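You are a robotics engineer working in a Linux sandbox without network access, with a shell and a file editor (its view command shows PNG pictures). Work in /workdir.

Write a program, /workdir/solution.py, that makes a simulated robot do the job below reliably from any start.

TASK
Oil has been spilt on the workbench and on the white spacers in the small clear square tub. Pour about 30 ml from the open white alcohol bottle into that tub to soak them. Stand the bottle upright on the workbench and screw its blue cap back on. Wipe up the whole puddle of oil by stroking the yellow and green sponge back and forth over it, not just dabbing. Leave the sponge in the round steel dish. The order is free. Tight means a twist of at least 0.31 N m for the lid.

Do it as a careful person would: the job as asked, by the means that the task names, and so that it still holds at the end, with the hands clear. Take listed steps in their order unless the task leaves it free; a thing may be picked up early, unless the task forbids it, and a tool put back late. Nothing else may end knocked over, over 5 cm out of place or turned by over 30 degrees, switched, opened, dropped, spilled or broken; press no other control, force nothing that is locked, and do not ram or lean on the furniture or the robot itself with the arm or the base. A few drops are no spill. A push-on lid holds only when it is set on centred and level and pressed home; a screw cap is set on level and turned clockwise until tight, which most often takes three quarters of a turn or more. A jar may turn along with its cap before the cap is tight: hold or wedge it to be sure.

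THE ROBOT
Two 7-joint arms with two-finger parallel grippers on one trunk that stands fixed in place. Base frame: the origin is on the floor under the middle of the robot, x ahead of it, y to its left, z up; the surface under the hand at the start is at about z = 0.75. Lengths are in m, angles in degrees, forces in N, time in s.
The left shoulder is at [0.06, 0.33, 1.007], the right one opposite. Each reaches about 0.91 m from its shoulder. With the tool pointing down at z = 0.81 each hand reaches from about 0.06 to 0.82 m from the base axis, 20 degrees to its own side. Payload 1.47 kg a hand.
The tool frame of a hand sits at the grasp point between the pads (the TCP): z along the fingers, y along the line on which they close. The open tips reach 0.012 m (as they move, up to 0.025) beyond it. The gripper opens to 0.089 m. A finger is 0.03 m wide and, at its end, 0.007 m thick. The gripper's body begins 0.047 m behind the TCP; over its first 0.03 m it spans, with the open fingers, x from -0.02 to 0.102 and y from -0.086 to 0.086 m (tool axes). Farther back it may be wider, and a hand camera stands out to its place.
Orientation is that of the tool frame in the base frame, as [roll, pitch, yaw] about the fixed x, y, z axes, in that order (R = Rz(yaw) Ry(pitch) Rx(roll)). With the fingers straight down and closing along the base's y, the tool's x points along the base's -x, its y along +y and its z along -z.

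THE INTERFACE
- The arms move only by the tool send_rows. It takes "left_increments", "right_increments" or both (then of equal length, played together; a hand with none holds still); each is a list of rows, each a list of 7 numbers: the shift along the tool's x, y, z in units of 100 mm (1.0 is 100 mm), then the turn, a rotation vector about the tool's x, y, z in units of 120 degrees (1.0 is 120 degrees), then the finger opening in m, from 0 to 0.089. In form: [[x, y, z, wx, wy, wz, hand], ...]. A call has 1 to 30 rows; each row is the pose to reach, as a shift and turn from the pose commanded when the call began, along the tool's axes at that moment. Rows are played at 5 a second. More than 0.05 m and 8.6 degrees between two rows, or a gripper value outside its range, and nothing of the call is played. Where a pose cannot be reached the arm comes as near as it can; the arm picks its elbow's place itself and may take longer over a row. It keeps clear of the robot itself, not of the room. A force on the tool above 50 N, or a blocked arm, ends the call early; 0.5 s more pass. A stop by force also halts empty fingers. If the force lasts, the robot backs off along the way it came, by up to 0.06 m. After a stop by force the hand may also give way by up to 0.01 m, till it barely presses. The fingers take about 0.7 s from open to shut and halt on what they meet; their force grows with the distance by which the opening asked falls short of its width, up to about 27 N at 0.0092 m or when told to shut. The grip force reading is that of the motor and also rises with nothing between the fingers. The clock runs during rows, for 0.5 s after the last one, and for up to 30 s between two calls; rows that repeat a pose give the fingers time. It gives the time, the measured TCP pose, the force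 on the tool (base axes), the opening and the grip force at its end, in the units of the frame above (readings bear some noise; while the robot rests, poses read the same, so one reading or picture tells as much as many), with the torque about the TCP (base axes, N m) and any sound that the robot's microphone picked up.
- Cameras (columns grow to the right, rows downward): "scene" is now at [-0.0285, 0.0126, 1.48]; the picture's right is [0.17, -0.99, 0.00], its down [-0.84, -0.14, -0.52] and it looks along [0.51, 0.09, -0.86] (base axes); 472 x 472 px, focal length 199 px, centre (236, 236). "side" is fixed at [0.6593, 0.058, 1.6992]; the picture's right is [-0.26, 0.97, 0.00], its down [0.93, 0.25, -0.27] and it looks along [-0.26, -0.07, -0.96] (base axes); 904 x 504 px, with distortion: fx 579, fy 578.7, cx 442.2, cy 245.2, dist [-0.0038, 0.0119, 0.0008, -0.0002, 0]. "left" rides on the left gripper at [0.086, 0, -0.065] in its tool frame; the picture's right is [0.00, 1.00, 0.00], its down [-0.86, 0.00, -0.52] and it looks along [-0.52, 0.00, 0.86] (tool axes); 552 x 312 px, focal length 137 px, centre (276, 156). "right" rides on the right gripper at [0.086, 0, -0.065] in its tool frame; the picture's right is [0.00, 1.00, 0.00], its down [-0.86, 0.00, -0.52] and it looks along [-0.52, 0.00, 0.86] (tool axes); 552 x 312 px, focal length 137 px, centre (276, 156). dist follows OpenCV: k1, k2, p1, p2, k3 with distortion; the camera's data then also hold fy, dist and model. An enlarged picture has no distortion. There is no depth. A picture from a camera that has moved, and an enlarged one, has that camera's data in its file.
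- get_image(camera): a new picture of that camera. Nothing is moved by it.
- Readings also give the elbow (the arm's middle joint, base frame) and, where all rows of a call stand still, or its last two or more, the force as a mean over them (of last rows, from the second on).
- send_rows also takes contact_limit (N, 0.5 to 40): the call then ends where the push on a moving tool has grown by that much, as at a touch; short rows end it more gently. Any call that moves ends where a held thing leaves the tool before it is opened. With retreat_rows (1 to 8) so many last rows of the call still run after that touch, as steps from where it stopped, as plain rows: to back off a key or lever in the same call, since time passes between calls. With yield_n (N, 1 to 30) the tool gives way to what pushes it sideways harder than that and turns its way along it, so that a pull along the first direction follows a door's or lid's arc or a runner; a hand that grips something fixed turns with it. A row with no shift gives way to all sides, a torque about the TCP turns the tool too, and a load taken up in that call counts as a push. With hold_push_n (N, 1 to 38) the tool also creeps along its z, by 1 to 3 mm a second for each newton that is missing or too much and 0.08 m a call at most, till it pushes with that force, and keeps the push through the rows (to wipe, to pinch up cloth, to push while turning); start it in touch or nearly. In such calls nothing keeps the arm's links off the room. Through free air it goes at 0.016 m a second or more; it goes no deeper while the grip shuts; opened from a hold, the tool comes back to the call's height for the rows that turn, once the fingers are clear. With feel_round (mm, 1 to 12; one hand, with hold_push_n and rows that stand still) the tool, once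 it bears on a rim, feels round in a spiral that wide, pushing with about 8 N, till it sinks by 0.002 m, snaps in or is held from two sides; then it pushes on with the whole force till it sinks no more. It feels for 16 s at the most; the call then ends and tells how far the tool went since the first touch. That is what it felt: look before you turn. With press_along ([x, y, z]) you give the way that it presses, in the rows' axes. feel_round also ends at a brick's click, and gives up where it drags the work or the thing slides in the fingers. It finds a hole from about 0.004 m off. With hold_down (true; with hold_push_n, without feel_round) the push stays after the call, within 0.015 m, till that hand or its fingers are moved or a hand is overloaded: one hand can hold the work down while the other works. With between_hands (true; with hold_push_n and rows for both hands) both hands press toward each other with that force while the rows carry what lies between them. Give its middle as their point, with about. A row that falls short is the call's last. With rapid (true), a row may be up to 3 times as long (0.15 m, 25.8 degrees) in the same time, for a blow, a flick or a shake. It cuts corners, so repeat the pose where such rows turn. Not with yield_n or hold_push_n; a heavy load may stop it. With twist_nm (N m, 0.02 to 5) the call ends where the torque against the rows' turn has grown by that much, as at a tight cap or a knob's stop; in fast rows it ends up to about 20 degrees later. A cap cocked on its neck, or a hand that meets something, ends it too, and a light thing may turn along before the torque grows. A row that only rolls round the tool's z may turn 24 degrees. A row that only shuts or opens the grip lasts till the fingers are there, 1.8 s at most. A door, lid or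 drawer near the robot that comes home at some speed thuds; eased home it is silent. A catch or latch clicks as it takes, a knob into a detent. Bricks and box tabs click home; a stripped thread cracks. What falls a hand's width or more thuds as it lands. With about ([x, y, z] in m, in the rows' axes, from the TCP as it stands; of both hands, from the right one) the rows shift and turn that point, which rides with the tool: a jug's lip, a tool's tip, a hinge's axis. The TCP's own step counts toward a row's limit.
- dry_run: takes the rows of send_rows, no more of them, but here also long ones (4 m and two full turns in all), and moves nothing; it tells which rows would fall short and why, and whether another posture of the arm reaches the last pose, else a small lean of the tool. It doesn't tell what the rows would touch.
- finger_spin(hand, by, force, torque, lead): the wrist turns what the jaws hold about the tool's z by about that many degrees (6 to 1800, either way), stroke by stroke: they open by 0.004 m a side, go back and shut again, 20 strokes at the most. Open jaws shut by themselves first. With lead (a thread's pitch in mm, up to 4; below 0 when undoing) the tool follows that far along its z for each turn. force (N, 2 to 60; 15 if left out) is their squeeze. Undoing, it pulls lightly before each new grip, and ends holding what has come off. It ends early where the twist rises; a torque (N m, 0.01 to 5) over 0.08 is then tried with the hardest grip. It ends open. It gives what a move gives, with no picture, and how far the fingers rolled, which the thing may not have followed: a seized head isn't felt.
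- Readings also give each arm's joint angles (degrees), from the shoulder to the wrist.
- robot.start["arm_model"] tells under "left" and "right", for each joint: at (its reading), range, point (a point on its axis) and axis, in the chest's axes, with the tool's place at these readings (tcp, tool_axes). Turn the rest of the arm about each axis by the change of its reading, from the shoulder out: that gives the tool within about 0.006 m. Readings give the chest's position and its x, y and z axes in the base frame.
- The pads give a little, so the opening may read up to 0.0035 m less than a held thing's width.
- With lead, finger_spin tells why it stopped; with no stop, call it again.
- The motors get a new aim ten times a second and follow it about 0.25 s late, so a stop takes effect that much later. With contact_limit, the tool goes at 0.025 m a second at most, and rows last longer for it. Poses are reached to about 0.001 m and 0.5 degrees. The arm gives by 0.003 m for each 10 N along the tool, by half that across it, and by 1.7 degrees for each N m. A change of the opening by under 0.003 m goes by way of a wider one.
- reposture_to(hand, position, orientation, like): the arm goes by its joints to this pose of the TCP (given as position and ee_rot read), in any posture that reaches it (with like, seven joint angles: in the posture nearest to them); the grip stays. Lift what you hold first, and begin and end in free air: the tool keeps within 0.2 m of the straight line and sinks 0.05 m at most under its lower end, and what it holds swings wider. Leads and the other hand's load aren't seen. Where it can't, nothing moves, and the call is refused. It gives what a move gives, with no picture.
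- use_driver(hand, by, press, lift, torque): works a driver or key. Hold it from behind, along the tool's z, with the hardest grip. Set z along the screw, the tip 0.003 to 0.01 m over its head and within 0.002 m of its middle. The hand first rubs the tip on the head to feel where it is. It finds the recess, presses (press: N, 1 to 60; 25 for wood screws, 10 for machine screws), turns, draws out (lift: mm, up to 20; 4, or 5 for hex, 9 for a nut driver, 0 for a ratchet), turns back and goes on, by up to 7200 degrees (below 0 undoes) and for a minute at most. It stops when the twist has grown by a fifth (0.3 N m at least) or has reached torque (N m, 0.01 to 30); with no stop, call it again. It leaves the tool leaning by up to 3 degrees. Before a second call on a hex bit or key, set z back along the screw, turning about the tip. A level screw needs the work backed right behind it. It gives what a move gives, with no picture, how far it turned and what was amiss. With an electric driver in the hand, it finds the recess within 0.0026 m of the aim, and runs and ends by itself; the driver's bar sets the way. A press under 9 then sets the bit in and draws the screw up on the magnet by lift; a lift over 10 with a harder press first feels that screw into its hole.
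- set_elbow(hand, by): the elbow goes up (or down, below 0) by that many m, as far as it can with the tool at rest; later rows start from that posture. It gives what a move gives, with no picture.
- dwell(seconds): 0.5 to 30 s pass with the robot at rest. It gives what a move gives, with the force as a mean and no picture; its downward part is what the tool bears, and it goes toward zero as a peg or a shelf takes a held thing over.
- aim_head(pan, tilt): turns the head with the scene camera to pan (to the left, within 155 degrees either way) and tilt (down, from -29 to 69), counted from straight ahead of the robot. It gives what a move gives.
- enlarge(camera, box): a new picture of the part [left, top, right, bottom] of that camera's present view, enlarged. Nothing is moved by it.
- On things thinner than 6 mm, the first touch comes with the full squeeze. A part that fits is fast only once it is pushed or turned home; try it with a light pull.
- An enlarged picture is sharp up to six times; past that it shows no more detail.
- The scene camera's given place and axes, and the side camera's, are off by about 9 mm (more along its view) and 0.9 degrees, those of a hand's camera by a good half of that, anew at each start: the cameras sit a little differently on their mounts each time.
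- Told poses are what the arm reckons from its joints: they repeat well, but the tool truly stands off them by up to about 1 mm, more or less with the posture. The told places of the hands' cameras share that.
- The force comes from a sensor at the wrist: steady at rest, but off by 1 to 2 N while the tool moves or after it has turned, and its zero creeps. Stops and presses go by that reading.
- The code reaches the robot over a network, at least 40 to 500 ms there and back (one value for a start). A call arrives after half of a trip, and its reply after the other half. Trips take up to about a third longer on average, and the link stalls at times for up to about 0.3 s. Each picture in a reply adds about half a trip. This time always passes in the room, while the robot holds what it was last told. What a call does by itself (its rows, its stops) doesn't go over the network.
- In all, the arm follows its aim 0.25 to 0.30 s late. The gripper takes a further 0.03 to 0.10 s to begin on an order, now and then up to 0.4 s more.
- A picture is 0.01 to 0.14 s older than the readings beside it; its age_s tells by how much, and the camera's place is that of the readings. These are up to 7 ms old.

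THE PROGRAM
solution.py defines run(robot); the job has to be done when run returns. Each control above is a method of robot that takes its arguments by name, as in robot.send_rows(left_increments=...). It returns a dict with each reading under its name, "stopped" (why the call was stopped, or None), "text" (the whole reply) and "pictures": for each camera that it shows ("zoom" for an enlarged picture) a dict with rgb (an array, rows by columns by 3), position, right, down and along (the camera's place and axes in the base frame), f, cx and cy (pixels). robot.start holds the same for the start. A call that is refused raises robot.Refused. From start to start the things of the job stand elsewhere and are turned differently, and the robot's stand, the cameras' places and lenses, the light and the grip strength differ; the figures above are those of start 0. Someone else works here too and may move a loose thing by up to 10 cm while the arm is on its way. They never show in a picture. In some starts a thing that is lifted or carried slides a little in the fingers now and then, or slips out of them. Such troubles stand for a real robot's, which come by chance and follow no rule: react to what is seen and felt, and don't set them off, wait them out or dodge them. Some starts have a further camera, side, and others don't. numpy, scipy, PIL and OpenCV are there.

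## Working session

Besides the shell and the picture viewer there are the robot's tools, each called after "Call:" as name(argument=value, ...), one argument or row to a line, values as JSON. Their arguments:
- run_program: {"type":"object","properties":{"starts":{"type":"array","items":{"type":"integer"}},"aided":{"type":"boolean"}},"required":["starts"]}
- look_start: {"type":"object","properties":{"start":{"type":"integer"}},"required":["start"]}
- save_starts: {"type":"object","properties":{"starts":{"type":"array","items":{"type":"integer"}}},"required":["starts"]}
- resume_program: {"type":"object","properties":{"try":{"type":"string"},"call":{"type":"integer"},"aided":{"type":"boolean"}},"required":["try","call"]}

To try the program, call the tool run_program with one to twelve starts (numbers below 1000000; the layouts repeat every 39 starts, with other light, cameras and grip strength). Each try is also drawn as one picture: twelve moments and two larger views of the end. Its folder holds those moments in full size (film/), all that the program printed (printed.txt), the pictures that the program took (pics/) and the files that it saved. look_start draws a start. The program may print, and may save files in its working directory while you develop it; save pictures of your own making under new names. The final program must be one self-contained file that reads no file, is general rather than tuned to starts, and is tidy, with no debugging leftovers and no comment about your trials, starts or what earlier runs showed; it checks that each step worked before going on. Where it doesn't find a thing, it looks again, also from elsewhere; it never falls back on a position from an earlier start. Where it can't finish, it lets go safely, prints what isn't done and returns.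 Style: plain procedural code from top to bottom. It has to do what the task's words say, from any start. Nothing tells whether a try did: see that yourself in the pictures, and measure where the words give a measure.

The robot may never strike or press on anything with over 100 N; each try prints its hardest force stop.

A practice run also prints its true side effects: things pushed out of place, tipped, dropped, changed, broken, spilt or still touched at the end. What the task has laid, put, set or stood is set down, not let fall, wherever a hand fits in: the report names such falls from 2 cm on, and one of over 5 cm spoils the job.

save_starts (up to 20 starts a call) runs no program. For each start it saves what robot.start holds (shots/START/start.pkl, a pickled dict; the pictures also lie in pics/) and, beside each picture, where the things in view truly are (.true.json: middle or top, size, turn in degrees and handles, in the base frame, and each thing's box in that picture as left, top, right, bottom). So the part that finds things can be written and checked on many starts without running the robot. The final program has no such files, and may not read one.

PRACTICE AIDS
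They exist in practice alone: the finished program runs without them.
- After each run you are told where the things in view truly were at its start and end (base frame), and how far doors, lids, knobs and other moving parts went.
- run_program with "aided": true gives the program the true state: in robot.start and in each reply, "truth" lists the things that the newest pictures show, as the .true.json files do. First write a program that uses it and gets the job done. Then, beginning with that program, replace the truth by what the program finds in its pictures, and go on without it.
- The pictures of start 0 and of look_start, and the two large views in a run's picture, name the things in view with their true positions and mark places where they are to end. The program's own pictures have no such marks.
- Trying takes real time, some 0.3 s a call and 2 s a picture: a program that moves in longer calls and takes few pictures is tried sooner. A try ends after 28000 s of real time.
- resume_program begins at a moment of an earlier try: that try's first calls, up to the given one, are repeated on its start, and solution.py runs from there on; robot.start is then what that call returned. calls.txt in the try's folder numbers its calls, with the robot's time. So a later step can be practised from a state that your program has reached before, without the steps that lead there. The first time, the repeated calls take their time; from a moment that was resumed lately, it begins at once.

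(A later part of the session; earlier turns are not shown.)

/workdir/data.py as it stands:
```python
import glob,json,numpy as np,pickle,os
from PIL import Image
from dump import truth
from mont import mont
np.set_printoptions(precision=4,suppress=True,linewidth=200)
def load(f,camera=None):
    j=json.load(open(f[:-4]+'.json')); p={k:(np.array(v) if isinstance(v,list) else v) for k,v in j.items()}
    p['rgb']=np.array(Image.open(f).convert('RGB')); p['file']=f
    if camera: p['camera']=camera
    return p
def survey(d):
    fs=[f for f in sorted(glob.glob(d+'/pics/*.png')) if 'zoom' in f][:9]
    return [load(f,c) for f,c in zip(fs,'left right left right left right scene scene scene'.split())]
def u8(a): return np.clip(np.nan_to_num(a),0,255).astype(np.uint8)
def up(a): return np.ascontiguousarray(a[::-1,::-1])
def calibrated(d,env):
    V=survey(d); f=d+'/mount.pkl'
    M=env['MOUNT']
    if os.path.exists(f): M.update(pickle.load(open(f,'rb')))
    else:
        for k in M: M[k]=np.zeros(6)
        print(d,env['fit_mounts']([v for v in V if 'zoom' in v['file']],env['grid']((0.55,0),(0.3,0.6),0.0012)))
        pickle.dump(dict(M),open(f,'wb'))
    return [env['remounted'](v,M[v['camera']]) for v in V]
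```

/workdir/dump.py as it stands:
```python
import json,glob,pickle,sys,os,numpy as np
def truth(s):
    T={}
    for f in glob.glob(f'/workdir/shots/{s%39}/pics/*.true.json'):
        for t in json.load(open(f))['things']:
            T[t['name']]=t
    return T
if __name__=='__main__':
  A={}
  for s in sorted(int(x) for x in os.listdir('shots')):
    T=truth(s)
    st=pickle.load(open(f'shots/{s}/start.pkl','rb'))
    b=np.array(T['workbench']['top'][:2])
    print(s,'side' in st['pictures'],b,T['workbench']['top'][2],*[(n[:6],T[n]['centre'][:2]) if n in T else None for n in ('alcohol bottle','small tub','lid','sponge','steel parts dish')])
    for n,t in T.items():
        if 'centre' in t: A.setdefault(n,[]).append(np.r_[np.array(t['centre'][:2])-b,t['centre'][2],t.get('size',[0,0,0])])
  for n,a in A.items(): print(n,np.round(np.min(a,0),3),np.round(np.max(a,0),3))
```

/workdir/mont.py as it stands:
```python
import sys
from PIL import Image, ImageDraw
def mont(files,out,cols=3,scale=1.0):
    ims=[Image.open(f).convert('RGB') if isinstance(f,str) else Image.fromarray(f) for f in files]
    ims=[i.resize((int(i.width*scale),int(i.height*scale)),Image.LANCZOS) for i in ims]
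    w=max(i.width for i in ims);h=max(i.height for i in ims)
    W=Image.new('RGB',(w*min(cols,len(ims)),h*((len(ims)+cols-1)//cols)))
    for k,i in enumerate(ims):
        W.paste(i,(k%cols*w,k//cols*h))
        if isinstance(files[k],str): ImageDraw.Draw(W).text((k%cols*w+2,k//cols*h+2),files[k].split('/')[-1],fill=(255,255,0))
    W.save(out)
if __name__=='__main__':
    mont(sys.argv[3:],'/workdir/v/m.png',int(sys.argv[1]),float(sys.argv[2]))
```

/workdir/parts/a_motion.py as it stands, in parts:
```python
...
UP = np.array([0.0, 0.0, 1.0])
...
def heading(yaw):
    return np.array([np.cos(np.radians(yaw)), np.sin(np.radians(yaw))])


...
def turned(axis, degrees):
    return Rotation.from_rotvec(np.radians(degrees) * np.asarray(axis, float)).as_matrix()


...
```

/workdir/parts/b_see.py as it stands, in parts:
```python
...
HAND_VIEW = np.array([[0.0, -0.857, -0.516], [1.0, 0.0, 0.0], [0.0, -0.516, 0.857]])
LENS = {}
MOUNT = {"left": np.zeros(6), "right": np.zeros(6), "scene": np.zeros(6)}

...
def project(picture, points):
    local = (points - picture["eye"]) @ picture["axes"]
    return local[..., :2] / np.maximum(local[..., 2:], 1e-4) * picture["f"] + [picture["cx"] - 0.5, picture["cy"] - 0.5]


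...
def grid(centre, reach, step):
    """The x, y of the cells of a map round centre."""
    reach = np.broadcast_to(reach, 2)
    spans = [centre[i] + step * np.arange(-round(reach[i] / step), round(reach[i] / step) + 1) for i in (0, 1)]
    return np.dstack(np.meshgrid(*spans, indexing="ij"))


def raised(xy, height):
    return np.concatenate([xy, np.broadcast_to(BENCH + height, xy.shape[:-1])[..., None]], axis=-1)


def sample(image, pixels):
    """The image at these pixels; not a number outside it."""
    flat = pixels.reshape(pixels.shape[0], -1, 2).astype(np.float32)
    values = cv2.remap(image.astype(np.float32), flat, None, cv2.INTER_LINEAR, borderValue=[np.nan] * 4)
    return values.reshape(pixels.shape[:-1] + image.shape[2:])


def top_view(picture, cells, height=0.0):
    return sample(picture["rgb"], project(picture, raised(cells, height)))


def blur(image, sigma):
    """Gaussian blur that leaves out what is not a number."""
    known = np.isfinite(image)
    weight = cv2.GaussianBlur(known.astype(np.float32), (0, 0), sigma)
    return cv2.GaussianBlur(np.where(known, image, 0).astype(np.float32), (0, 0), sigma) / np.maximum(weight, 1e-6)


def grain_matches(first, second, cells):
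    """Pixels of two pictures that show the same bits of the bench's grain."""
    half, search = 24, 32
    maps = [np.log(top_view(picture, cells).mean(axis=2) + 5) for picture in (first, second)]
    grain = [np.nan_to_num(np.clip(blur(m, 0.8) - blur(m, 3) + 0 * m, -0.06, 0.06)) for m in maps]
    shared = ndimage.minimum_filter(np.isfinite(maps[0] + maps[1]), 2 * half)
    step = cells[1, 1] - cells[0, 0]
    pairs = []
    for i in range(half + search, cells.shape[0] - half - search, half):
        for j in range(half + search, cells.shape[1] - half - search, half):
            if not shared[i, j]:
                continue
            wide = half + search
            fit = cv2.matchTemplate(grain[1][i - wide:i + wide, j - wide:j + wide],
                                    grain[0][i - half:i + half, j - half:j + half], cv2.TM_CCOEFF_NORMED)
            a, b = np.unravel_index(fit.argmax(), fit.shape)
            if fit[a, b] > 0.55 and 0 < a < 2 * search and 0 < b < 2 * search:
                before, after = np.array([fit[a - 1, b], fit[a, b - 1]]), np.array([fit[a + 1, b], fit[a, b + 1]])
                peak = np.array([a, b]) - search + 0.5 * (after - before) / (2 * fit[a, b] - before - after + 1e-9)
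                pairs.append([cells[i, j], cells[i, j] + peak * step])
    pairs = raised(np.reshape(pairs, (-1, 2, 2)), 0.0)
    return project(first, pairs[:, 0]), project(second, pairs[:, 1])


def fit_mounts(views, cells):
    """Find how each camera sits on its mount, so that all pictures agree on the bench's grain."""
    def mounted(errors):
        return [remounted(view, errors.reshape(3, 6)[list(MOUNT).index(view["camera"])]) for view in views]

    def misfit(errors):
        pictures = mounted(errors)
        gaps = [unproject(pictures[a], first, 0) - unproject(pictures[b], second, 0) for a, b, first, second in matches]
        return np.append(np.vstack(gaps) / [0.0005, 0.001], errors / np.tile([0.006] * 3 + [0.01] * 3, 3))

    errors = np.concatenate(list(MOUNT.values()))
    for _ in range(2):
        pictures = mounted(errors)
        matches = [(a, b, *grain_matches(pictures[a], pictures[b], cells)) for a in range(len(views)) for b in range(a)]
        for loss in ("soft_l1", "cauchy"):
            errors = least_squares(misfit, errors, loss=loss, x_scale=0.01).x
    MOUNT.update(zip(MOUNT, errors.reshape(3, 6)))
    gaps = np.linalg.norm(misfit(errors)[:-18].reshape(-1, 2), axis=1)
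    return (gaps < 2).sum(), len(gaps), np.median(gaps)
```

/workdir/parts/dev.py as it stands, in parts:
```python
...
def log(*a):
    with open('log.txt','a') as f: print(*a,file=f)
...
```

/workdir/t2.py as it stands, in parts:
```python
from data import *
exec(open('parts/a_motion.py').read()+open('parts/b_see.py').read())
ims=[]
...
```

Call:
run_program(
  starts=[0,1,2,4,6,9,11,12,20,26,32,34],
)

```text
start 0: the program ran to its end; ended at 17 s after 15 calls; force stops 0; side effects: none; picture: runs/012_start0/film.png
truly, at the start (base frame, m): alcohol bottle middle [0.694, 0.033, 0.824], turned -71.0 degrees; small tub middle [0.604, 0.246, 0.771], turned 75.0 degrees; workbench top [0.82, -0.1, 0.75], turned -90.0 degrees; sponge middle [0.507, -0.227, 0.766]; steel parts dish middle [0.671, -0.093, 0.765], turned -70.0 degrees; lid middle [0.51, 0.09, 0.758], turned -90.0 degrees; nylon spacer middle [0.602, 0.246, 0.76], turned 75.0 degrees; nylon spacer middle [0.612, 0.231, 0.76], turned 75.0 degrees; nylon spacer middle [0.619, 0.254, 0.76], turned 75.0 degrees; wire offcut middle [0.735, -0.26, 0.751], turned -69.0 degrees; wire offcut middle [0.764, -0.176, 0.751], turned -33.0 degrees
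truly, at the end (base frame, m): alcohol bottle middle [0.694, 0.033, 0.824], turned -71.0 degrees; small tub middle [0.604, 0.246, 0.771], turned 75.0 degrees; workbench top [0.82, -0.1, 0.75], turned -90.0 degrees; sponge middle [0.507, -0.227, 0.766]; steel parts dish middle [0.671, -0.093, 0.765], turned -70.0 degrees; nylon spacer middle [0.602, 0.246, 0.76], turned 75.0 degrees; nylon spacer middle [0.612, 0.231, 0.76], turned 75.0 degrees; nylon spacer middle [0.619, 0.254, 0.76], turned 75.0 degrees; lid middle [0.51, 0.09, 0.758], turned -90.0 degrees; checker button middle [0.732, 0.322, 0.768], slid to -0.0 (shut 0.0, open 0.002); bench scale tare button middle [0.724, 0.13, 0.769], slid to -0.0 (shut 0.0, open 0.002); wire offcut middle [0.735, -0.26, 0.751], turned -69.0 degrees; green motor driver board middle [0.8, -0.255, 0.775], turned -90.0 degrees; pack checker middle [0.766, 0.322, 0.769], turned -90.0 degrees; wire offcut middle [0.764, -0.176, 0.751], turned -33.0 degrees; sprung jaw of the board holder middle [0.8, -0.293, 0.769], slid to 0.0038 (shut 0.0, open 0.014)
truly, parts that move: sprung jaw of the board holder slides from 0 (shut) to 14 (open) mm: 3.8 at the start, 3.8 to 3.8 on the way, 3.8 at the end; rotary tool switch slides from 0 (shut) to 10 (open) mm: 0 at the start, 0 to 0 on the way, 0 at the end; checker button slides from 0 (shut) to 2 (open) mm: -0 at the start, -0 to -0 on the way, -0 at the end; bench scale tare button slides from 0 (shut) to 2 (open) mm: -0 at the start, -0 to -0 on the way, -0 at the end

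start 1: the program ran to its end; ended at 18 s after 15 calls; force stops 0; side effects: none; picture: runs/012_start1/film.png
truly, at the start (base frame, m): alcohol bottle middle [0.599, 0.257, 0.824], turned -91.0 degrees; small tub middle [0.51, 0.184, 0.771], turned 166.0 degrees; workbench top [0.77, -0.2, 0.75], turned -90.0 degrees; sponge middle [0.493, -0.405, 0.766]; steel parts dish middle [0.507, -0.266, 0.765], turned -83.0 degrees; lid middle [0.46, -0.01, 0.758], turned -90.0 degrees; checker button middle [0.682, 0.222, 0.768], slid to -0.0 (shut 0.0, open 0.002); bench scale tare button middle [0.674, 0.03, 0.769], slid to -0.0 (shut 0.0, open 0.002); pack checker middle [0.716, 0.222, 0.769], turned -90.0 degrees; charger switch middle [0.742, 0.313, 0.772], slid to 0.0 (shut 0.0, open 0.01)
truly, at the end (base frame, m): alcohol bottle middle [0.599, 0.257, 0.824], turned -91.0 degrees; small tub middle [0.51, 0.184, 0.771], turned 166.0 degrees; workbench top [0.77, -0.2, 0.75], turned -90.0 degrees; sponge middle [0.493, -0.405, 0.766]; steel parts dish middle [0.507, -0.266, 0.765], turned -83.0 degrees; checker button middle [0.682, 0.222, 0.768], slid to -0.0 (shut 0.0, open 0.002); pack checker middle [0.716, 0.222, 0.769], turned -90.0 degrees; wire offcut middle [0.714, -0.276, 0.751], turned -33.0 degrees; charger switch middle [0.742, 0.313, 0.772], slid to 0.0 (shut 0.0, open 0.01); wire offcut middle [0.685, -0.36, 0.751], turned -69.0 degrees; green motor driver board middle [0.75, -0.355, 0.775], turned -90.0 degrees; lid middle [0.46, -0.01, 0.758], turned -90.0 degrees; bench scale tare button middle [0.674, 0.03, 0.769], slid to -0.0 (shut 0.0, open 0.002); board holder middle [0.75, -0.355, 0.763], turned -90.0 degrees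; pack charger middle [0.761, 0.35, 0.769], turned -90.0 degrees; sprung jaw of the board holder middle [0.75, -0.393, 0.769], slid to 0.0038 (shut 0.0, open 0.014)
truly, parts that move: checker button slides from 0 (shut) to 2 (open) mm: -0 at the start, -0 to -0 on the way, -0 at the end; bench scale tare button slides from 0 (shut) to 2 (open) mm: -0 at the start, -0 to -0 on the way, -0 at the end; charger switch slides from 0 (shut) to 10 (open) mm: 0 at the start, 0 to 0 on the way, 0 at the end; sprung jaw of the board holder slides from 0 (shut) to 14 (open) mm: 3.8 at the start, 3.8 to 3.8 on the way, 3.8 at the end; rotary tool switch slides from 0 (shut) to 10 (open) mm: 0 at the start, 0 to 0 on the way, 0 at the end

start 2: the program ran to its end; ended at 17 s after 15 calls; force stops 0; side effects: none; picture: runs/012_start2/film.png
truly, at the start (base frame, m): alcohol bottle middle [0.63, 0.404, 0.824], turned -118.0 degrees; small tub middle [0.591, 0.52, 0.771], turned -88.0 degrees; workbench top [0.82, -0.05, 0.75], turned -90.0 degrees; sponge middle [0.504, -0.255, 0.766]; steel parts dish middle [0.663, -0.077, 0.765], turned 2.0 degrees; lid middle [0.51, 0.14, 0.758], turned -90.0 degrees
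truly, at the end (base frame, m): alcohol bottle middle [0.63, 0.404, 0.824], turned -118.0 degrees; small tub middle [0.591, 0.52, 0.771], turned -88.0 degrees; workbench top [0.82, -0.05, 0.75], turned -90.0 degrees; sponge middle [0.504, -0.255, 0.766]; steel parts dish middle [0.663, -0.077, 0.765], turned 2.0 degrees; lid middle [0.51, 0.14, 0.758], turned -90.0 degrees; bench scale tare button middle [0.724, 0.18, 0.769], slid to -0.0 (shut 0.0, open 0.002); wire offcut middle [0.735, -0.21, 0.751], turned -69.0 degrees; checker button middle [0.732, 0.372, 0.768], slid to -0.0 (shut 0.0, open 0.002); rotary tool switch middle [0.766, -0.393, 0.79], slid to 0.0 (shut 0.0, open 0.01); green motor driver board middle [0.8, -0.205, 0.775], turned -90.0 degrees; sprung jaw of the board holder middle [0.8, -0.243, 0.769], slid to 0.0038 (shut 0.0, open 0.014); pack checker middle [0.766, 0.372, 0.769], turned -90.0 degrees; board holder middle [0.8, -0.205, 0.763], turned -90.0 degrees; bench scale middle [0.81, 0.235, 0.759], turned -90.0 degrees; rotary tool middle [0.765, -0.423, 0.767], turned -90.0 degrees
truly, parts that move: sprung jaw of the board holder slides from 0 (shut) to 14 (open) mm: 3.8 at the start, 3.8 to 3.8 on the way, 3.8 at the end; sanding drum turns from 0 (shut) to 360 (open) degrees: -0 at the start, -0 to -0 on the way, -0 at the end; bench scale tare button slides from 0 (shut) to 2 (open) mm: -0 at the start, -0 to -0 on the way, -0 at the end; checker button slides from 0 (shut) to 2 (open) mm: -0 at the start, -0 to -0 on the way, -0 at the end; rotary tool switch slides from 0 (shut) to 10 (open) mm: 0 at the start, 0 to 0 on the way, 0 at the end

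start 4: the program ran to its end; ended at 24 s after 15 calls; force stops 0; side effects: none; picture: runs/012_start4/film.png
truly, at the start (base frame, m): alcohol bottle middle [0.393, 0.303, 0.824], turned -71.0 degrees; small tub middle [0.435, 0.432, 0.771], turned 151.0 degrees; workbench top [0.72, -0.15, 0.75], turned -90.0 degrees; sponge middle [0.431, -0.4, 0.766]; steel parts dish middle [0.576, -0.152, 0.765], turned 25.0 degrees; lid middle [0.41, 0.04, 0.758], turned -90.0 degrees; bench scale tare button middle [0.624, 0.08, 0.769], slid to -0.0 (shut 0.0, open 0.002); checker button middle [0.632, 0.272, 0.768], slid to -0.0 (shut 0.0, open 0.002); pack checker middle [0.666, 0.272, 0.769], turned -90.0 degrees; iron cord middle [0.717, -0.06, 0.757]
truly, at the end (base frame, m): alcohol bottle middle [0.393, 0.303, 0.824], turned -71.0 degrees; small tub middle [0.435, 0.432, 0.771], turned 151.0 degrees; workbench top [0.72, -0.15, 0.75], turned -90.0 degrees; sponge middle [0.431, -0.4, 0.766]; steel parts dish middle [0.576, -0.152, 0.765], turned 25.0 degrees; checker button middle [0.632, 0.272, 0.768], slid to -0.0 (shut 0.0, open 0.002); pack checker middle [0.666, 0.272, 0.769], turned -90.0 degrees; wire offcut middle [0.635, -0.31, 0.751], turned -69.0 degrees; wire offcut middle [0.664, -0.226, 0.751], turned -33.0 degrees; green motor driver board middle [0.7, -0.305, 0.775], turned -90.0 degrees; bench scale tare button middle [0.624, 0.08, 0.769], slid to -0.0 (shut 0.0, open 0.002); charger switch middle [0.692, 0.363, 0.772], slid to 0.0 (shut 0.0, open 0.01); sprung jaw of the board holder middle [0.7, -0.343, 0.769], slid to 0.0038 (shut 0.0, open 0.014); board holder middle [0.7, -0.305, 0.763], turned -90.0 degrees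; bench scale middle [0.71, 0.135, 0.759], turned -90.0 degrees; lid middle [0.41, 0.04, 0.758], turned -90.0 degrees
truly, parts that move: bench scale tare button slides from 0 (shut) to 2 (open) mm: -0 at the start, -0 to -0 on the way, -0 at the end; checker button slides from 0 (shut) to 2 (open) mm: -0 at the start, -0 to -0 on the way, -0 at the end; sprung jaw of the board holder slides from 0 (shut) to 14 (open) mm: 3.8 at the start, 3.8 to 3.8 on the way, 3.8 at the end; rotary tool switch slides from 0 (shut) to 10 (open) mm: 0 at the start, 0 to 0 on the way, 0 at the end; charger switch slides from 0 (shut) to 10 (open) mm: 0 at the start, 0 to 0 on the way, 0 at the end

start 6: the program ran to its end; ended at 15 s after 15 calls; force stops 0; side effects: none; picture: runs/012_start6/film.png
truly, at the start (base frame, m): alcohol bottle middle [0.689, -0.048, 0.824], turned 69.0 degrees; small tub middle [0.616, 0.136, 0.771], turned 158.0 degrees; workbench top [0.82, -0.2, 0.75], turned -90.0 degrees; sponge middle [0.553, -0.432, 0.766]; steel parts dish middle [0.525, -0.245, 0.765], turned 126.0 degrees; lid middle [0.51, -0.01, 0.758], turned -90.0 degrees; nylon spacer middle [0.609, 0.152, 0.76], turned 158.0 degrees; nylon spacer middle [0.615, 0.134, 0.76], turned 158.0 degrees; nylon spacer middle [0.632, 0.142, 0.76], turned 158.0 degrees
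truly, at the end (base frame, m): alcohol bottle middle [0.689, -0.048, 0.824], turned 69.0 degrees; small tub middle [0.616, 0.136, 0.771], turned 158.0 degrees; workbench top [0.82, -0.2, 0.75], turned -90.0 degrees; sponge middle [0.553, -0.432, 0.766]; steel parts dish middle [0.525, -0.245, 0.765], turned 126.0 degrees; nylon spacer middle [0.609, 0.152, 0.76], turned 158.0 degrees; nylon spacer middle [0.615, 0.134, 0.76], turned 158.0 degrees; nylon spacer middle [0.632, 0.142, 0.76], turned 158.0 degrees; checker button middle [0.732, 0.222, 0.768], slid to -0.0 (shut 0.0, open 0.002); lid middle [0.51, -0.01, 0.758], turned -90.0 degrees; pack checker middle [0.766, 0.222, 0.769], turned -90.0 degrees; wire offcut middle [0.764, -0.276, 0.751], turned -33.0 degrees; wire offcut middle [0.735, -0.36, 0.751], turned -69.0 degrees; charger switch middle [0.792, 0.313, 0.772], slid to 0.0 (shut 0.0, open 0.01); bench scale tare button middle [0.724, 0.03, 0.769], slid to -0.0 (shut 0.0, open 0.002); green motor driver board middle [0.8, -0.355, 0.775], turned -90.0 degrees
truly, parts that move: sprung jaw of the board holder slides from 0 (shut) to 14 (open) mm: 3.8 at the start, 3.8 to 3.8 on the way, 3.8 at the end; bench scale tare button slides from 0 (shut) to 2 (open) mm: -0 at the start, -0 to -0 on the way, -0 at the end; checker button slides from 0 (shut) to 2 (open) mm: -0 at the start, -0 to -0 on the way, -0 at the end; charger switch slides from 0 (shut) to 10 (open) mm: 0 at the start, 0 to 0 on the way, 0 at the end

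start 9: the program ran to its end; ended at 16 s after 15 calls; force stops 0; side effects: none; picture: runs/012_start9/film.png
truly, at the start (base frame, m): alcohol bottle middle [0.673, 0.073, 0.824], turned -166.0 degrees; small tub middle [0.521, 0.322, 0.771], turned 49.0 degrees; workbench top [0.82, -0.05, 0.75], turned -90.0 degrees; sponge middle [0.483, -0.196, 0.766]; steel parts dish middle [0.628, -0.138, 0.765], turned -55.0 degrees; lid middle [0.51, 0.14, 0.758], turned -90.0 degrees; nylon spacer middle [0.522, 0.305, 0.76], turned 49.0 degrees; nylon spacer middle [0.52, 0.323, 0.76], turned 49.0 degrees; nylon spacer middle [0.538, 0.323, 0.76], turned 49.0 degrees
truly, at the end (base frame, m): alcohol bottle middle [0.673, 0.073, 0.824], turned -166.0 degrees; small tub middle [0.521, 0.322, 0.771], turned 49.0 degrees; workbench top [0.82, -0.05, 0.75], turned -90.0 degrees; sponge middle [0.483, -0.196, 0.766]; steel parts dish middle [0.628, -0.138, 0.765], turned -55.0 degrees; nylon spacer middle [0.522, 0.305, 0.76], turned 49.0 degrees; nylon spacer middle [0.538, 0.323, 0.76], turned 49.0 degrees; nylon spacer middle [0.52, 0.323, 0.76], turned 49.0 degrees; lid middle [0.51, 0.14, 0.758], turned -90.0 degrees; bench scale tare button middle [0.724, 0.18, 0.769], slid to -0.0 (shut 0.0, open 0.002); wire offcut middle [0.735, -0.21, 0.751], turned -69.0 degrees; checker button middle [0.732, 0.372, 0.768], slid to -0.0 (shut 0.0, open 0.002); rotary tool switch middle [0.766, -0.393, 0.79], slid to 0.0 (shut 0.0, open 0.01); green motor driver board middle [0.8, -0.205, 0.775], turned -90.0 degrees; sprung jaw of the board holder middle [0.8, -0.243, 0.769], slid to 0.0038 (shut 0.0, open 0.014); pack checker middle [0.766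, 0.372, 0.769], turned -90.0 degrees
truly, parts that move: rotary tool switch slides from 0 (shut) to 10 (open) mm: 0 at the start, 0 to 0 on the way, 0 at the end; sprung jaw of the board holder slides from 0 (shut) to 14 (open) mm: 3.8 at the start, 3.8 to 3.8 on the way, 3.8 at the end; bench scale tare button slides from 0 (shut) to 2 (open) mm: -0 at the start, -0 to -0 on the way, -0 at the end; checker button slides from 0 (shut) to 2 (open) mm: -0 at the start, -0 to -0 on the way, -0 at the end

start 11: the program ran to its end; ended at 16 s after 15 calls; force stops 0; side effects: none; picture: runs/012_start11/film.png
truly, at the start (base frame, m): alcohol bottle middle [0.399, 0.103, 0.824], turned -70.0 degrees; small tub middle [0.377, 0.351, 0.771], turned 58.0 degrees; workbench top [0.72, -0.15, 0.75], turned -90.0 degrees; sponge middle [0.441, -0.317, 0.766]; steel parts dish middle [0.582, -0.069, 0.765], turned 8.0 degrees; lid middle [0.41, 0.04, 0.758], turned -90.0 degrees; checker button middle [0.632, 0.272, 0.768], slid to -0.0 (shut 0.0, open 0.002); bench scale tare button middle [0.624, 0.08, 0.769], slid to -0.0 (shut 0.0, open 0.002); pack checker middle [0.666, 0.272, 0.769], turned -90.0 degrees; bench scale middle [0.71, 0.135, 0.759], turned -90.0 degrees
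truly, at the end (base frame, m): alcohol bottle middle [0.399, 0.103, 0.824], turned -70.0 degrees; small tub middle [0.377, 0.351, 0.771], turned 58.0 degrees; workbench top [0.72, -0.15, 0.75], turned -90.0 degrees; sponge middle [0.441, -0.317, 0.766]; steel parts dish middle [0.582, -0.069, 0.765], turned 8.0 degrees; checker button middle [0.632, 0.272, 0.768], slid to -0.0 (shut 0.0, open 0.002); pack checker middle [0.666, 0.272, 0.769], turned -90.0 degrees; wire offcut middle [0.635, -0.31, 0.751], turned -69.0 degrees; wire offcut middle [0.664, -0.226, 0.751], turned -33.0 degrees; green motor driver board middle [0.7, -0.305, 0.775], turned -90.0 degrees; bench scale tare button middle [0.624, 0.08, 0.769], slid to -0.0 (shut 0.0, open 0.002); sprung jaw of the board holder middle [0.7, -0.343, 0.769], slid to 0.0038 (shut 0.0, open 0.014); charger switch middle [0.692, 0.363, 0.772], slid to 0.0 (shut 0.0, open 0.01); board holder middle [0.7, -0.305, 0.763], turned -90.0 degrees; bench scale middle [0.71, 0.135, 0.759], turned -90.0 degrees; lid middle [0.41, 0.04, 0.758], turned -90.0 degrees
truly, parts that move: checker button slides from 0 (shut) to 2 (open) mm: -0 at the start, -0 to -0 on the way, -0 at the end; bench scale tare button slides from 0 (shut) to 2 (open) mm: -0 at the start, -0 to -0 on the way, -0 at the end; sprung jaw of the board holder slides from 0 (shut) to 14 (open) mm: 3.8 at the start, 3.8 to 3.8 on the way, 3.8 at the end; rotary tool switch slides from 0 (shut) to 10 (open) mm: 0 at the start, 0 to 0 on the way, 0 at the end; charger switch slides from 0 (shut) to 10 (open) mm: 0 at the start, 0 to 0 on the way, 0 at the end

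start 12: the program ran to its end; ended at 17 s after 15 calls; force stops 0; side effects: none; picture: runs/012_start12/film.png
truly, at the start (base frame, m): alcohol bottle middle [0.494, 0.073, 0.824], turned 130.0 degrees; small tub middle [0.612, 0.339, 0.771], turned 177.0 degrees; workbench top [0.82, -0.2, 0.75], turned -90.0 degrees; sponge middle [0.5, -0.417, 0.766]; steel parts dish middle [0.637, -0.373, 0.765], turned 94.0 degrees; lid middle [0.51, -0.01, 0.758], turned -90.0 degrees
truly, at the end (base frame, m): alcohol bottle middle [0.494, 0.073, 0.824], turned 130.0 degrees; small tub middle [0.612, 0.339, 0.771], turned 177.0 degrees; workbench top [0.82, -0.2, 0.75], turned -90.0 degrees; sponge middle [0.5, -0.417, 0.766]; steel parts dish middle [0.637, -0.373, 0.765], turned 94.0 degrees; checker button middle [0.732, 0.222, 0.768], slid to -0.0 (shut 0.0, open 0.002); lid middle [0.51, -0.01, 0.758], turned -90.0 degrees; pack checker middle [0.766, 0.222, 0.769], turned -90.0 degrees; wire offcut middle [0.735, -0.36, 0.751], turned -69.0 degrees; charger switch middle [0.792, 0.313, 0.772], slid to 0.0 (shut 0.0, open 0.01); bench scale tare button middle [0.724, 0.03, 0.769], slid to -0.0 (shut 0.0, open 0.002); green motor driver board middle [0.8, -0.355, 0.775], turned -90.0 degrees
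truly, parts that move: sprung jaw of the board holder slides from 0 (shut) to 14 (open) mm: 3.8 at the start, 3.8 to 3.8 on the way, 3.8 at the end; bench scale tare button slides from 0 (shut) to 2 (open) mm: -0 at the start, -0 to -0 on the way, -0 at the end; rotary tool switch slides from 0 (shut) to 10 (open) mm: 0 at the start, 0 to 0 on the way, 0 at the end; checker button slides from 0 (shut) to 2 (open) mm: -0 at the start, -0 to -0 on the way, -0 at the end; charger switch slides from 0 (shut) to 10 (open) mm: 0 at the start, 0 to 0 on the way, 0 at the end

start 20: the program ran to its end; ended at 15 s after 15 calls; force stops 0; side effects: none; picture: runs/012_start20/film.png
truly, at the start (base frame, m): alcohol bottle middle [0.535, 0.367, 0.824], turned -126.0 degrees; small tub middle [0.556, 0.468, 0.771], turned 20.0 degrees; workbench top [0.77, -0.1, 0.75], turned -90.0 degrees; sponge middle [0.479, -0.33, 0.766]; steel parts dish middle [0.501, -0.191, 0.765], turned -30.0 degrees; lid middle [0.46, 0.09, 0.758], turned -90.0 degrees; nylon spacer middle [0.549, 0.453, 0.76], turned 20.0 degrees; nylon spacer middle [0.555, 0.47, 0.76], turned 20.0 degrees; nylon spacer middle [0.571, 0.461, 0.76], turned 20.0 degrees
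truly, at the end (base frame, m): alcohol bottle middle [0.535, 0.367, 0.824], turned -126.0 degrees; small tub middle [0.556, 0.468, 0.771], turned 20.0 degrees; workbench top [0.77, -0.1, 0.75], turned -90.0 degrees; sponge middle [0.479, -0.33, 0.766]; steel parts dish middle [0.501, -0.191, 0.765], turned -30.0 degrees; checker button middle [0.682, 0.322, 0.768], slid to -0.0 (shut 0.0, open 0.002); lid middle [0.46, 0.09, 0.758], turned -90.0 degrees; bench scale tare button middle [0.674, 0.13, 0.769], slid to -0.0 (shut 0.0, open 0.002); wire offcut middle [0.685, -0.26, 0.751], turned -69.0 degrees; green motor driver board middle [0.75, -0.255, 0.775], turned -90.0 degrees; pack checker middle [0.716, 0.322, 0.769], turned -90.0 degrees; wire offcut middle [0.714, -0.176, 0.751], turned -33.0 degrees; sprung jaw of the board holder middle [0.75, -0.293, 0.769], slid to 0.0038 (shut 0.0, open 0.014); nylon spacer middle [0.549, 0.453, 0.76], turned 20.0 degrees; nylon spacer middle [0.571, 0.461, 0.76], turned 20.0 degrees; board holder middle [0.75, -0.255, 0.763], turned -90.0 degrees
truly, parts that move: sprung jaw of the board holder slides from 0 (shut) to 14 (open) mm: 3.8 at the start, 3.8 to 3.8 on the way, 3.8 at the end; rotary tool switch slides from 0 (shut) to 10 (open) mm: 0 at the start, 0 to 0 on the way, 0 at the end; checker button slides from 0 (shut) to 2 (open) mm: -0 at the start, -0 to -0 on the way, -0 at the end; bench scale tare button slides from 0 (shut) to 2 (open) mm: -0 at the start, -0 to -0 on the way, -0 at the end

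start 26: the program ran to its end; ended at 15 s after 15 calls; force stops 0; side effects: none; picture: runs/012_start26/film.png
truly, at the start (base frame, m): alcohol bottle middle [0.536, 0.165, 0.824], turned -79.0 degrees; small tub middle [0.666, 0.325, 0.771], turned 61.0 degrees; workbench top [0.87, -0.15, 0.75], turned -90.0 degrees; sponge middle [0.611, -0.27, 0.766]; steel parts dish middle [0.738, -0.143, 0.765], turned -158.0 degrees; lid middle [0.56, 0.04, 0.758], turned -90.0 degrees; nylon spacer middle [0.664, 0.326, 0.76], turned 61.0 degrees; nylon spacer middle [0.671, 0.309, 0.76], turned 61.0 degrees; nylon spacer middle [0.682, 0.33, 0.76], turned 61.0 degrees
truly, at the end (base frame, m): alcohol bottle middle [0.536, 0.165, 0.824], turned -79.0 degrees; small tub middle [0.666, 0.325, 0.771], turned 61.0 degrees; workbench top [0.87, -0.15, 0.75], turned -90.0 degrees; sponge middle [0.611, -0.27, 0.766]; steel parts dish middle [0.738, -0.143, 0.765], turned -158.0 degrees; nylon spacer middle [0.671, 0.309, 0.76], turned 61.0 degrees; nylon spacer middle [0.664, 0.326, 0.76], turned 61.0 degrees; nylon spacer middle [0.682, 0.33, 0.76], turned 61.0 degrees; lid middle [0.56, 0.04, 0.758], turned -90.0 degrees; checker button middle [0.782, 0.272, 0.768], slid to -0.0 (shut 0.0, open 0.002); wire offcut middle [0.785, -0.31, 0.751], turned -69.0 degrees; bench scale tare button middle [0.774, 0.08, 0.769], slid to -0.0 (shut 0.0, open 0.002); pack checker middle [0.816, 0.272, 0.769], turned -90.0 degrees
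truly, parts that move: sprung jaw of the board holder slides from 0 (shut) to 14 (open) mm: 3.8 at the start, 3.8 to 3.8 on the way, 3.8 at the end; rotary tool switch slides from 0 (shut) to 10 (open) mm: 0 at the start, 0 to 0 on the way, 0 at the end; checker button slides from 0 (shut) to 2 (open) mm: -0 at the start, -0 to -0 on the way, -0 at the end; bench scale tare button slides from 0 (shut) to 2 (open) mm: -0 at the start, -0 to -0 on the way, -0 at the end; charger switch slides from 0 (shut) to 10 (open) mm: 0 at the start, 0 to 0 on the way, 0 at the end

start 32: the program ran to its end; ended at 15 s after 15 calls; force stops 0; side effects: none; picture: runs/012_start32/film.png
truly, at the start (base frame, m): alcohol bottle middle [0.503, -0.081, 0.824], turned -51.0 degrees; small tub middle [0.444, 0.318, 0.771], turned 96.0 degrees; workbench top [0.67, -0.2, 0.75], turned -90.0 degrees; sponge middle [0.379, -0.467, 0.766]; steel parts dish middle [0.54, -0.271, 0.765], turned 175.0 degrees; lid middle [0.36, -0.01, 0.758], turned -90.0 degrees; bench scale tare button middle [0.574, 0.03, 0.769], slid to -0.0 (shut 0.0, open 0.002); green motor driver board middle [0.65, -0.355, 0.775], turned -90.0 degrees; nylon spacer middle [0.457, 0.307, 0.76], turned 96.0 degrees; checker button middle [0.582, 0.222, 0.768], slid to -0.0 (shut 0.0, open 0.002); nylon spacer middle [0.442, 0.318, 0.76], turned 96.0 degrees; board holder middle [0.65, -0.355, 0.763], turned -90.0 degrees; sprung jaw of the board holder middle [0.65, -0.393, 0.769], slid to 0.0038 (shut 0.0, open 0.014); nylon spacer middle [0.455, 0.331, 0.76], turned 96.0 degrees; pack checker middle [0.616, 0.222, 0.769], turned -90.0 degrees
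truly, at the end (base frame, m): alcohol bottle middle [0.503, -0.081, 0.824], turned -51.0 degrees; small tub middle [0.444, 0.318, 0.771], turned 96.0 degrees; workbench top [0.67, -0.2, 0.75], turned -90.0 degrees; sponge middle [0.379, -0.467, 0.766]; steel parts dish middle [0.54, -0.271, 0.765], turned 175.0 degrees; checker button middle [0.582, 0.222, 0.768], slid to -0.0 (shut 0.0, open 0.002); pack checker middle [0.616, 0.222, 0.769], turned -90.0 degrees; nylon spacer middle [0.457, 0.307, 0.76], turned 96.0 degrees; charger switch middle [0.642, 0.313, 0.772], slid to 0.0 (shut 0.0, open 0.01); nylon spacer middle [0.442, 0.318, 0.76], turned 96.0 degrees; nylon spacer middle [0.455, 0.331, 0.76], turned 96.0 degrees; green motor driver board middle [0.65, -0.355, 0.775], turned -90.0 degrees; wire offcut middle [0.585, -0.36, 0.751], turned -69.0 degrees; soldering iron middle [0.771, -0.22, 0.792], turned -90.0 degrees; board holder middle [0.65, -0.355, 0.763], turned -90.0 degrees; pack charger middle [0.661, 0.35, 0.769], turned -90.0 degrees
truly, parts that move: bench scale tare button slides from 0 (shut) to 2 (open) mm: -0 at the start, -0 to -0 on the way, -0 at the end; checker button slides from 0 (shut) to 2 (open) mm: -0 at the start, -0 to -0 on the way, -0 at the end; sprung jaw of the board holder slides from 0 (shut) to 14 (open) mm: 3.8 at the start, 3.8 to 3.8 on the way, 3.8 at the end; brass wool slides from 0 (shut) to 10 (open) mm: -0 at the start, -0 to -0 on the way, -0 at the end; rotary tool switch slides from 0 (shut) to 10 (open) mm: 0 at the start, 0 to 0 on the way, 0 at the end; charger switch slides from 0 (shut) to 10 (open) mm: 0 at the start, 0 to 0 on the way, 0 at the end

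start 34: the program ran to its end; ended at 22 s after 15 calls; force stops 0; side effects: none; picture: runs/012_start34/film.png
truly, at the start (base frame, m): alcohol bottle middle [0.489, 0.332, 0.824], turned 144.0 degrees; small tub middle [0.444, 0.431, 0.771], turned -111.0 degrees; workbench top [0.77, -0.1, 0.75], turned -90.0 degrees; sponge middle [0.482, -0.293, 0.766]; steel parts dish middle [0.616, 0.022, 0.765], turned 178.0 degrees; lid middle [0.46, 0.09, 0.758], turned -90.0 degrees; nylon spacer middle [0.428, 0.424, 0.76], turned -111.0 degrees; nylon spacer middle [0.446, 0.43, 0.76], turned -111.0 degrees; nylon spacer middle [0.437, 0.447, 0.76], turned -111.0 degrees; bench scale tare button middle [0.674, 0.13, 0.769], slid to -0.0 (shut 0.0, open 0.002)
truly, at the end (base frame, m): alcohol bottle middle [0.489, 0.332, 0.824], turned 144.0 degrees; small tub middle [0.444, 0.431, 0.771], turned -111.0 degrees; workbench top [0.77, -0.1, 0.75], turned -90.0 degrees; sponge middle [0.482, -0.293, 0.766]; steel parts dish middle [0.616, 0.022, 0.765], turned 178.0 degrees; checker button middle [0.682, 0.322, 0.768], slid to -0.0 (shut 0.0, open 0.002); bench scale tare button middle [0.674, 0.13, 0.769], slid to -0.0 (shut 0.0, open 0.002); lid middle [0.46, 0.09, 0.758], turned -90.0 degrees; wire offcut middle [0.685, -0.26, 0.751], turned -69.0 degrees; green motor driver board middle [0.75, -0.255, 0.775], turned -90.0 degrees; pack checker middle [0.716, 0.322, 0.769], turned -90.0 degrees; nylon spacer middle [0.446, 0.43, 0.76], turned -111.0 degrees; nylon spacer middle [0.428, 0.424, 0.76], turned -111.0 degrees; sprung jaw of the board holder middle [0.75, -0.293, 0.769], slid to 0.0038 (shut 0.0, open 0.014); board holder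 middle [0.75, -0.255, 0.763], turned -90.0 degrees; nylon spacer middle [0.437, 0.447, 0.76], turned -111.0 degrees
truly, parts that move: bench scale tare button slides from 0 (shut) to 2 (open) mm: -0 at the start, -0 to -0 on the way, -0 at the end; sprung jaw of the board holder slides from 0 (shut) to 14 (open) mm: 3.8 at the start, 3.8 to 3.8 on the way, 3.8 at the end; rotary tool switch slides from 0 (shut) to 10 (open) mm: 0 at the start, 0 to 0 on the way, 0 at the end; checker button slides from 0 (shut) to 2 (open) mm: -0 at the start, -0 to -0 on the way, -0 at the end
```

```bash
cd /workdir && python3 - <<'E'
s=open('parts/b_see.py').read()
s=s.replace('''    MOUNT.update(zip(MOUNT, errors.reshape(3, 6)))
''','''    MOUNT.update(zip(MOUNT, errors.reshape(3, 6)))
    for camera in MOUNT:
        colours = [sample(blur(views[n]["rgb"], 5), pixels) for a, b, *pair in matches for n, pixels in zip((a, b), pair)
                   if views[n]["camera"] == camera and len(pixels)]
        WOOD[camera] = np.nanmedian(np.log(np.vstack(colours) + 4) @ TINTS, axis=0)
''')
s=s.replace('''LENS = {}
''','''TINTS = np.array([[1 / 3, 1 / 3, 1 / 3], [-1, 0, 1], [-0.5, 1, -0.5]]).T
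LIGHT, BLUE, GREEN = range(3)
LENS = {}
WOOD = {"left": np.zeros(3), "right": np.zeros(3), "scene": np.zeros(3)}
''')
s=s.replace('''def top_view(picture, cells, height=0.0):
    return sample(picture["rgb"], project(picture, raised(cells, height)))
''','''def tints(picture, xy, height=0.0):
    """How much lighter, bluer and greener than the bench's wood the picture is at these places."""
    return np.log(sample(picture["rgb"], project(picture, raised(xy, height))) + 4) @ TINTS - WOOD[picture["camera"]]
''')
s=s.replace("np.log(top_view(picture, cells).mean(axis=2) + 5)","tints(picture, cells)[..., LIGHT]")
open('parts/b_see.py','w').write(s)
s=open('data.py').read()
s=s.replace("if os.path.exists(f): M.update(pickle.load(open(f,'rb')))","if os.path.exists(f): a,b=pickle.load(open(f,'rb')); M.update(a); env['WOOD'].update(b)").replace("pickle.dump(dict(M),","pickle.dump((dict(M),dict(env['WOOD'])),")
s+='''
NAMES={'bottle':'alcohol bottle','tub':'small tub','lid':'lid','sponge':'sponge','dish':'steel parts dish'}
def startno(d): return int(d.split('start')[-1])
'''
open('data.py','w').write(s)
E
cat > parts/c_find.py <<'E'


# ---------------------------------------------------------------- finding things

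# Height, half length, half width and corner radius of each thing's top outline, and its symmetry in degrees.
SHAPES = {"lid": (0.016, 0.0147, 0.0147, 0.0147, 1),
          "bottle": (0.148, 0.0110, 0.0110, 0.0110, 1),
          "tub": (0.042, 0.0300, 0.0300, 0.0100, 90),
          "sponge": (0.032, 0.0460, 0.0310, 0.0060, 180),
          "dish": (0.029, 0.0510, 0.0510, 0.0510, 1)}


def outside(name, offsets, yaw):
    """How far points at these offsets from a thing's middle lie outside its outline."""
    _, length, width, corner, _ = SHAPES[name]
    over = np.abs(offsets @ turned(UP, yaw)[:2, :2]) - [length - corner, width - corner]
    return np.linalg.norm(np.maximum(over, 0), axis=-1) + np.minimum(over.max(axis=-1), 0) - corner


def edge_directions(image, faint):
    """Each edge's direction as a complex number of twice its angle, near unit length where the edge is clear."""
    slope = cv2.Sobel(image, -1, 0, 1) / 8 + 1j * cv2.Sobel(image, -1, 1, 0) / 8
    slope = np.nan_to_num(slope).reshape(image.shape[:2] + (-1,))
    return (slope ** 2).sum(axis=2) / ((np.abs(slope) ** 2).sum(axis=2) + faint ** 2)


def outline_places(name, picture, cells, yaws):
    """Places (fit, xy, yaw) where the picture's edges run along the thing's outline, the best first."""
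    step = cells[1, 0, 0] - cells[0, 0, 0]
    edges = edge_directions(cv2.GaussianBlur(tints(picture, cells, SHAPES[name][0]), (0, 0), 0.7), 0.03)
    offsets = grid((0, 0), np.hypot(*SHAPES[name][1:3]) + 0.004, step)
    fits = []
    for yaw in yaws:
        distance = outside(name, offsets, yaw)
        weight = np.exp(-0.5 * (distance / 0.001) ** 2)
        wanted = edge_directions(distance, 1e-6) * weight / weight.sum()
        fits.append(sum(cv2.filter2D(part(edges).astype(np.float32), -1, part(wanted), borderType=cv2.BORDER_CONSTANT)
                        for part in (np.real, np.imag)))
    fit, best = np.max(fits, axis=0), np.argmax(fits, axis=0)
    peaks = np.argwhere((fit == ndimage.maximum_filter(fit, 9)) & (fit > 0.2))
    return sorted(((fit[i, j], cells[i, j], yaws[best[i, j]]) for i, j in peaks), key=lambda place: -place[0])


def ring(xy, radius, count=36):
    return xy + radius * heading(np.arange(count) * 360 / count).T


def feats(name,picture,xy,yaw):
    height = SHAPES[name][0]
    cells = grid(xy, 0.075, 0.001)
    distance = outside(name, cells - xy, yaw)
    top = tints(picture, cells, height)
    inner = np.nanmedian(top[distance < -0.002], axis=0)
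    outer = np.nanmedian(top[(distance > 0.008)&(distance<0.018)], axis=0)
    if name=='bottle':
        collar=np.percentile(np.max([tints(picture,ring(xy,0.0135),h)[:,BLUE] for h in (0.128,0.131,0.134,0.137)],0),60)
        body=np.nanmedian([tints(picture,ring(xy,0.021),h) for h in (0.11,)],(0,1))
        return np.r_[inner,collar,body]
    if name=='tub':
        fl=tints(picture,cells,0.016)[distance<-0.005][:,LIGHT]
        return np.r_[inner,outer,np.nanpercentile(fl,96)-np.nanmedian(fl)]
    return np.r_[inner,outer]
E
cat > t3.py <<'E'
from data import *
import time,sys,warnings; warnings.simplefilter('ignore')
exec(''.join(open(f'parts/{p}.py').read() for p in ('a_motion','b_see','c_find')))
np.set_printoptions(precision=2)
R={n:([],[]) for n in NAMES}
for d in sorted(glob.glob('runs/012_*')):
    V=calibrated(d,globals()); T=truth(startno(d))
    for k,v in enumerate(V[4:]):
        for n in NAMES:
            c=(0.57,(0.24,-0.24,0.36,0.03,-0.3)[k]); t=np.array(T[NAMES[n]]['centre'][:2])
            P=outline_places(n,v,grid(c,0.3,0.001),np.arange(0,SHAPES[n][4],6))
            px=project(v,raised(ring(t,SHAPES[n][1]*1.2),SHAPES[n][0])); vis=(px>0).all() and (px<v['rgb'].shape[1::-1]).all() and abs(t-c).max()<0.25
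            hit=False
            for fit,xy,yaw in P[:12]:
                e=np.linalg.norm(xy-t)
                if e<0.006 and not hit:
                    hit=True
                    if vis: R[n][0].append(np.r_[startno(d),k,fit,(xy-t)*1000,feats(n,v,xy,yaw)])
                elif e>0.006: R[n][1].append(np.r_[startno(d),k,fit,(xy-t)*1000,feats(n,v,xy,yaw)])
            if vis and not hit: print('miss',d,k,n)
pickle.dump(R,open('v/R.pkl','wb'))
for n,(a,b) in R.items():
    a=np.array(a);b=np.array(b)
    print(n,len(a)); print(np.nanpercentile(a[:,2:],[0,10,50,90,100],axis=0)); print(b[np.argsort(-b[:,2])[:5]] if len(b) else '')
E
time python3 t3.py
```

```text
Traceback (most recent call last):
  File "/workdir/t3.py", line 7, in <module>
    V=calibrated(d,globals()); T=truth(startno(d))
  File "/workdir/data.py", line 22, in calibrated
    print(d,env['fit_mounts']([v for v in V if 'zoom' in v['file']],env['grid']((0.55,0),(0.3,0.6),0.0012)))
            ~~~~~~~~~~~~~~~~~^^^^^^^^^^^^^^^^^^^^^^^^^^^^^^^^^^^^^^^^^^^^^^^^^^^^^^^^^^^^^^^^^^^^^^^^^^^^^^
  File "<string>", line 241, in fit_mounts
  File "<string>", line 217, in grain_matches
cv2.error: OpenCV(4.12.0) /io/opencv/modules/imgproc/src/templmatch.cpp:1168: error: (-215:Assertion failed) (depth == CV_8U || depth == CV_32F) && type == _templ.type() && _img.dims() <= 2 in function 'matchTemplate'


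real	0m0.959s
user	0m0.933s
sys	0m0.203s
```

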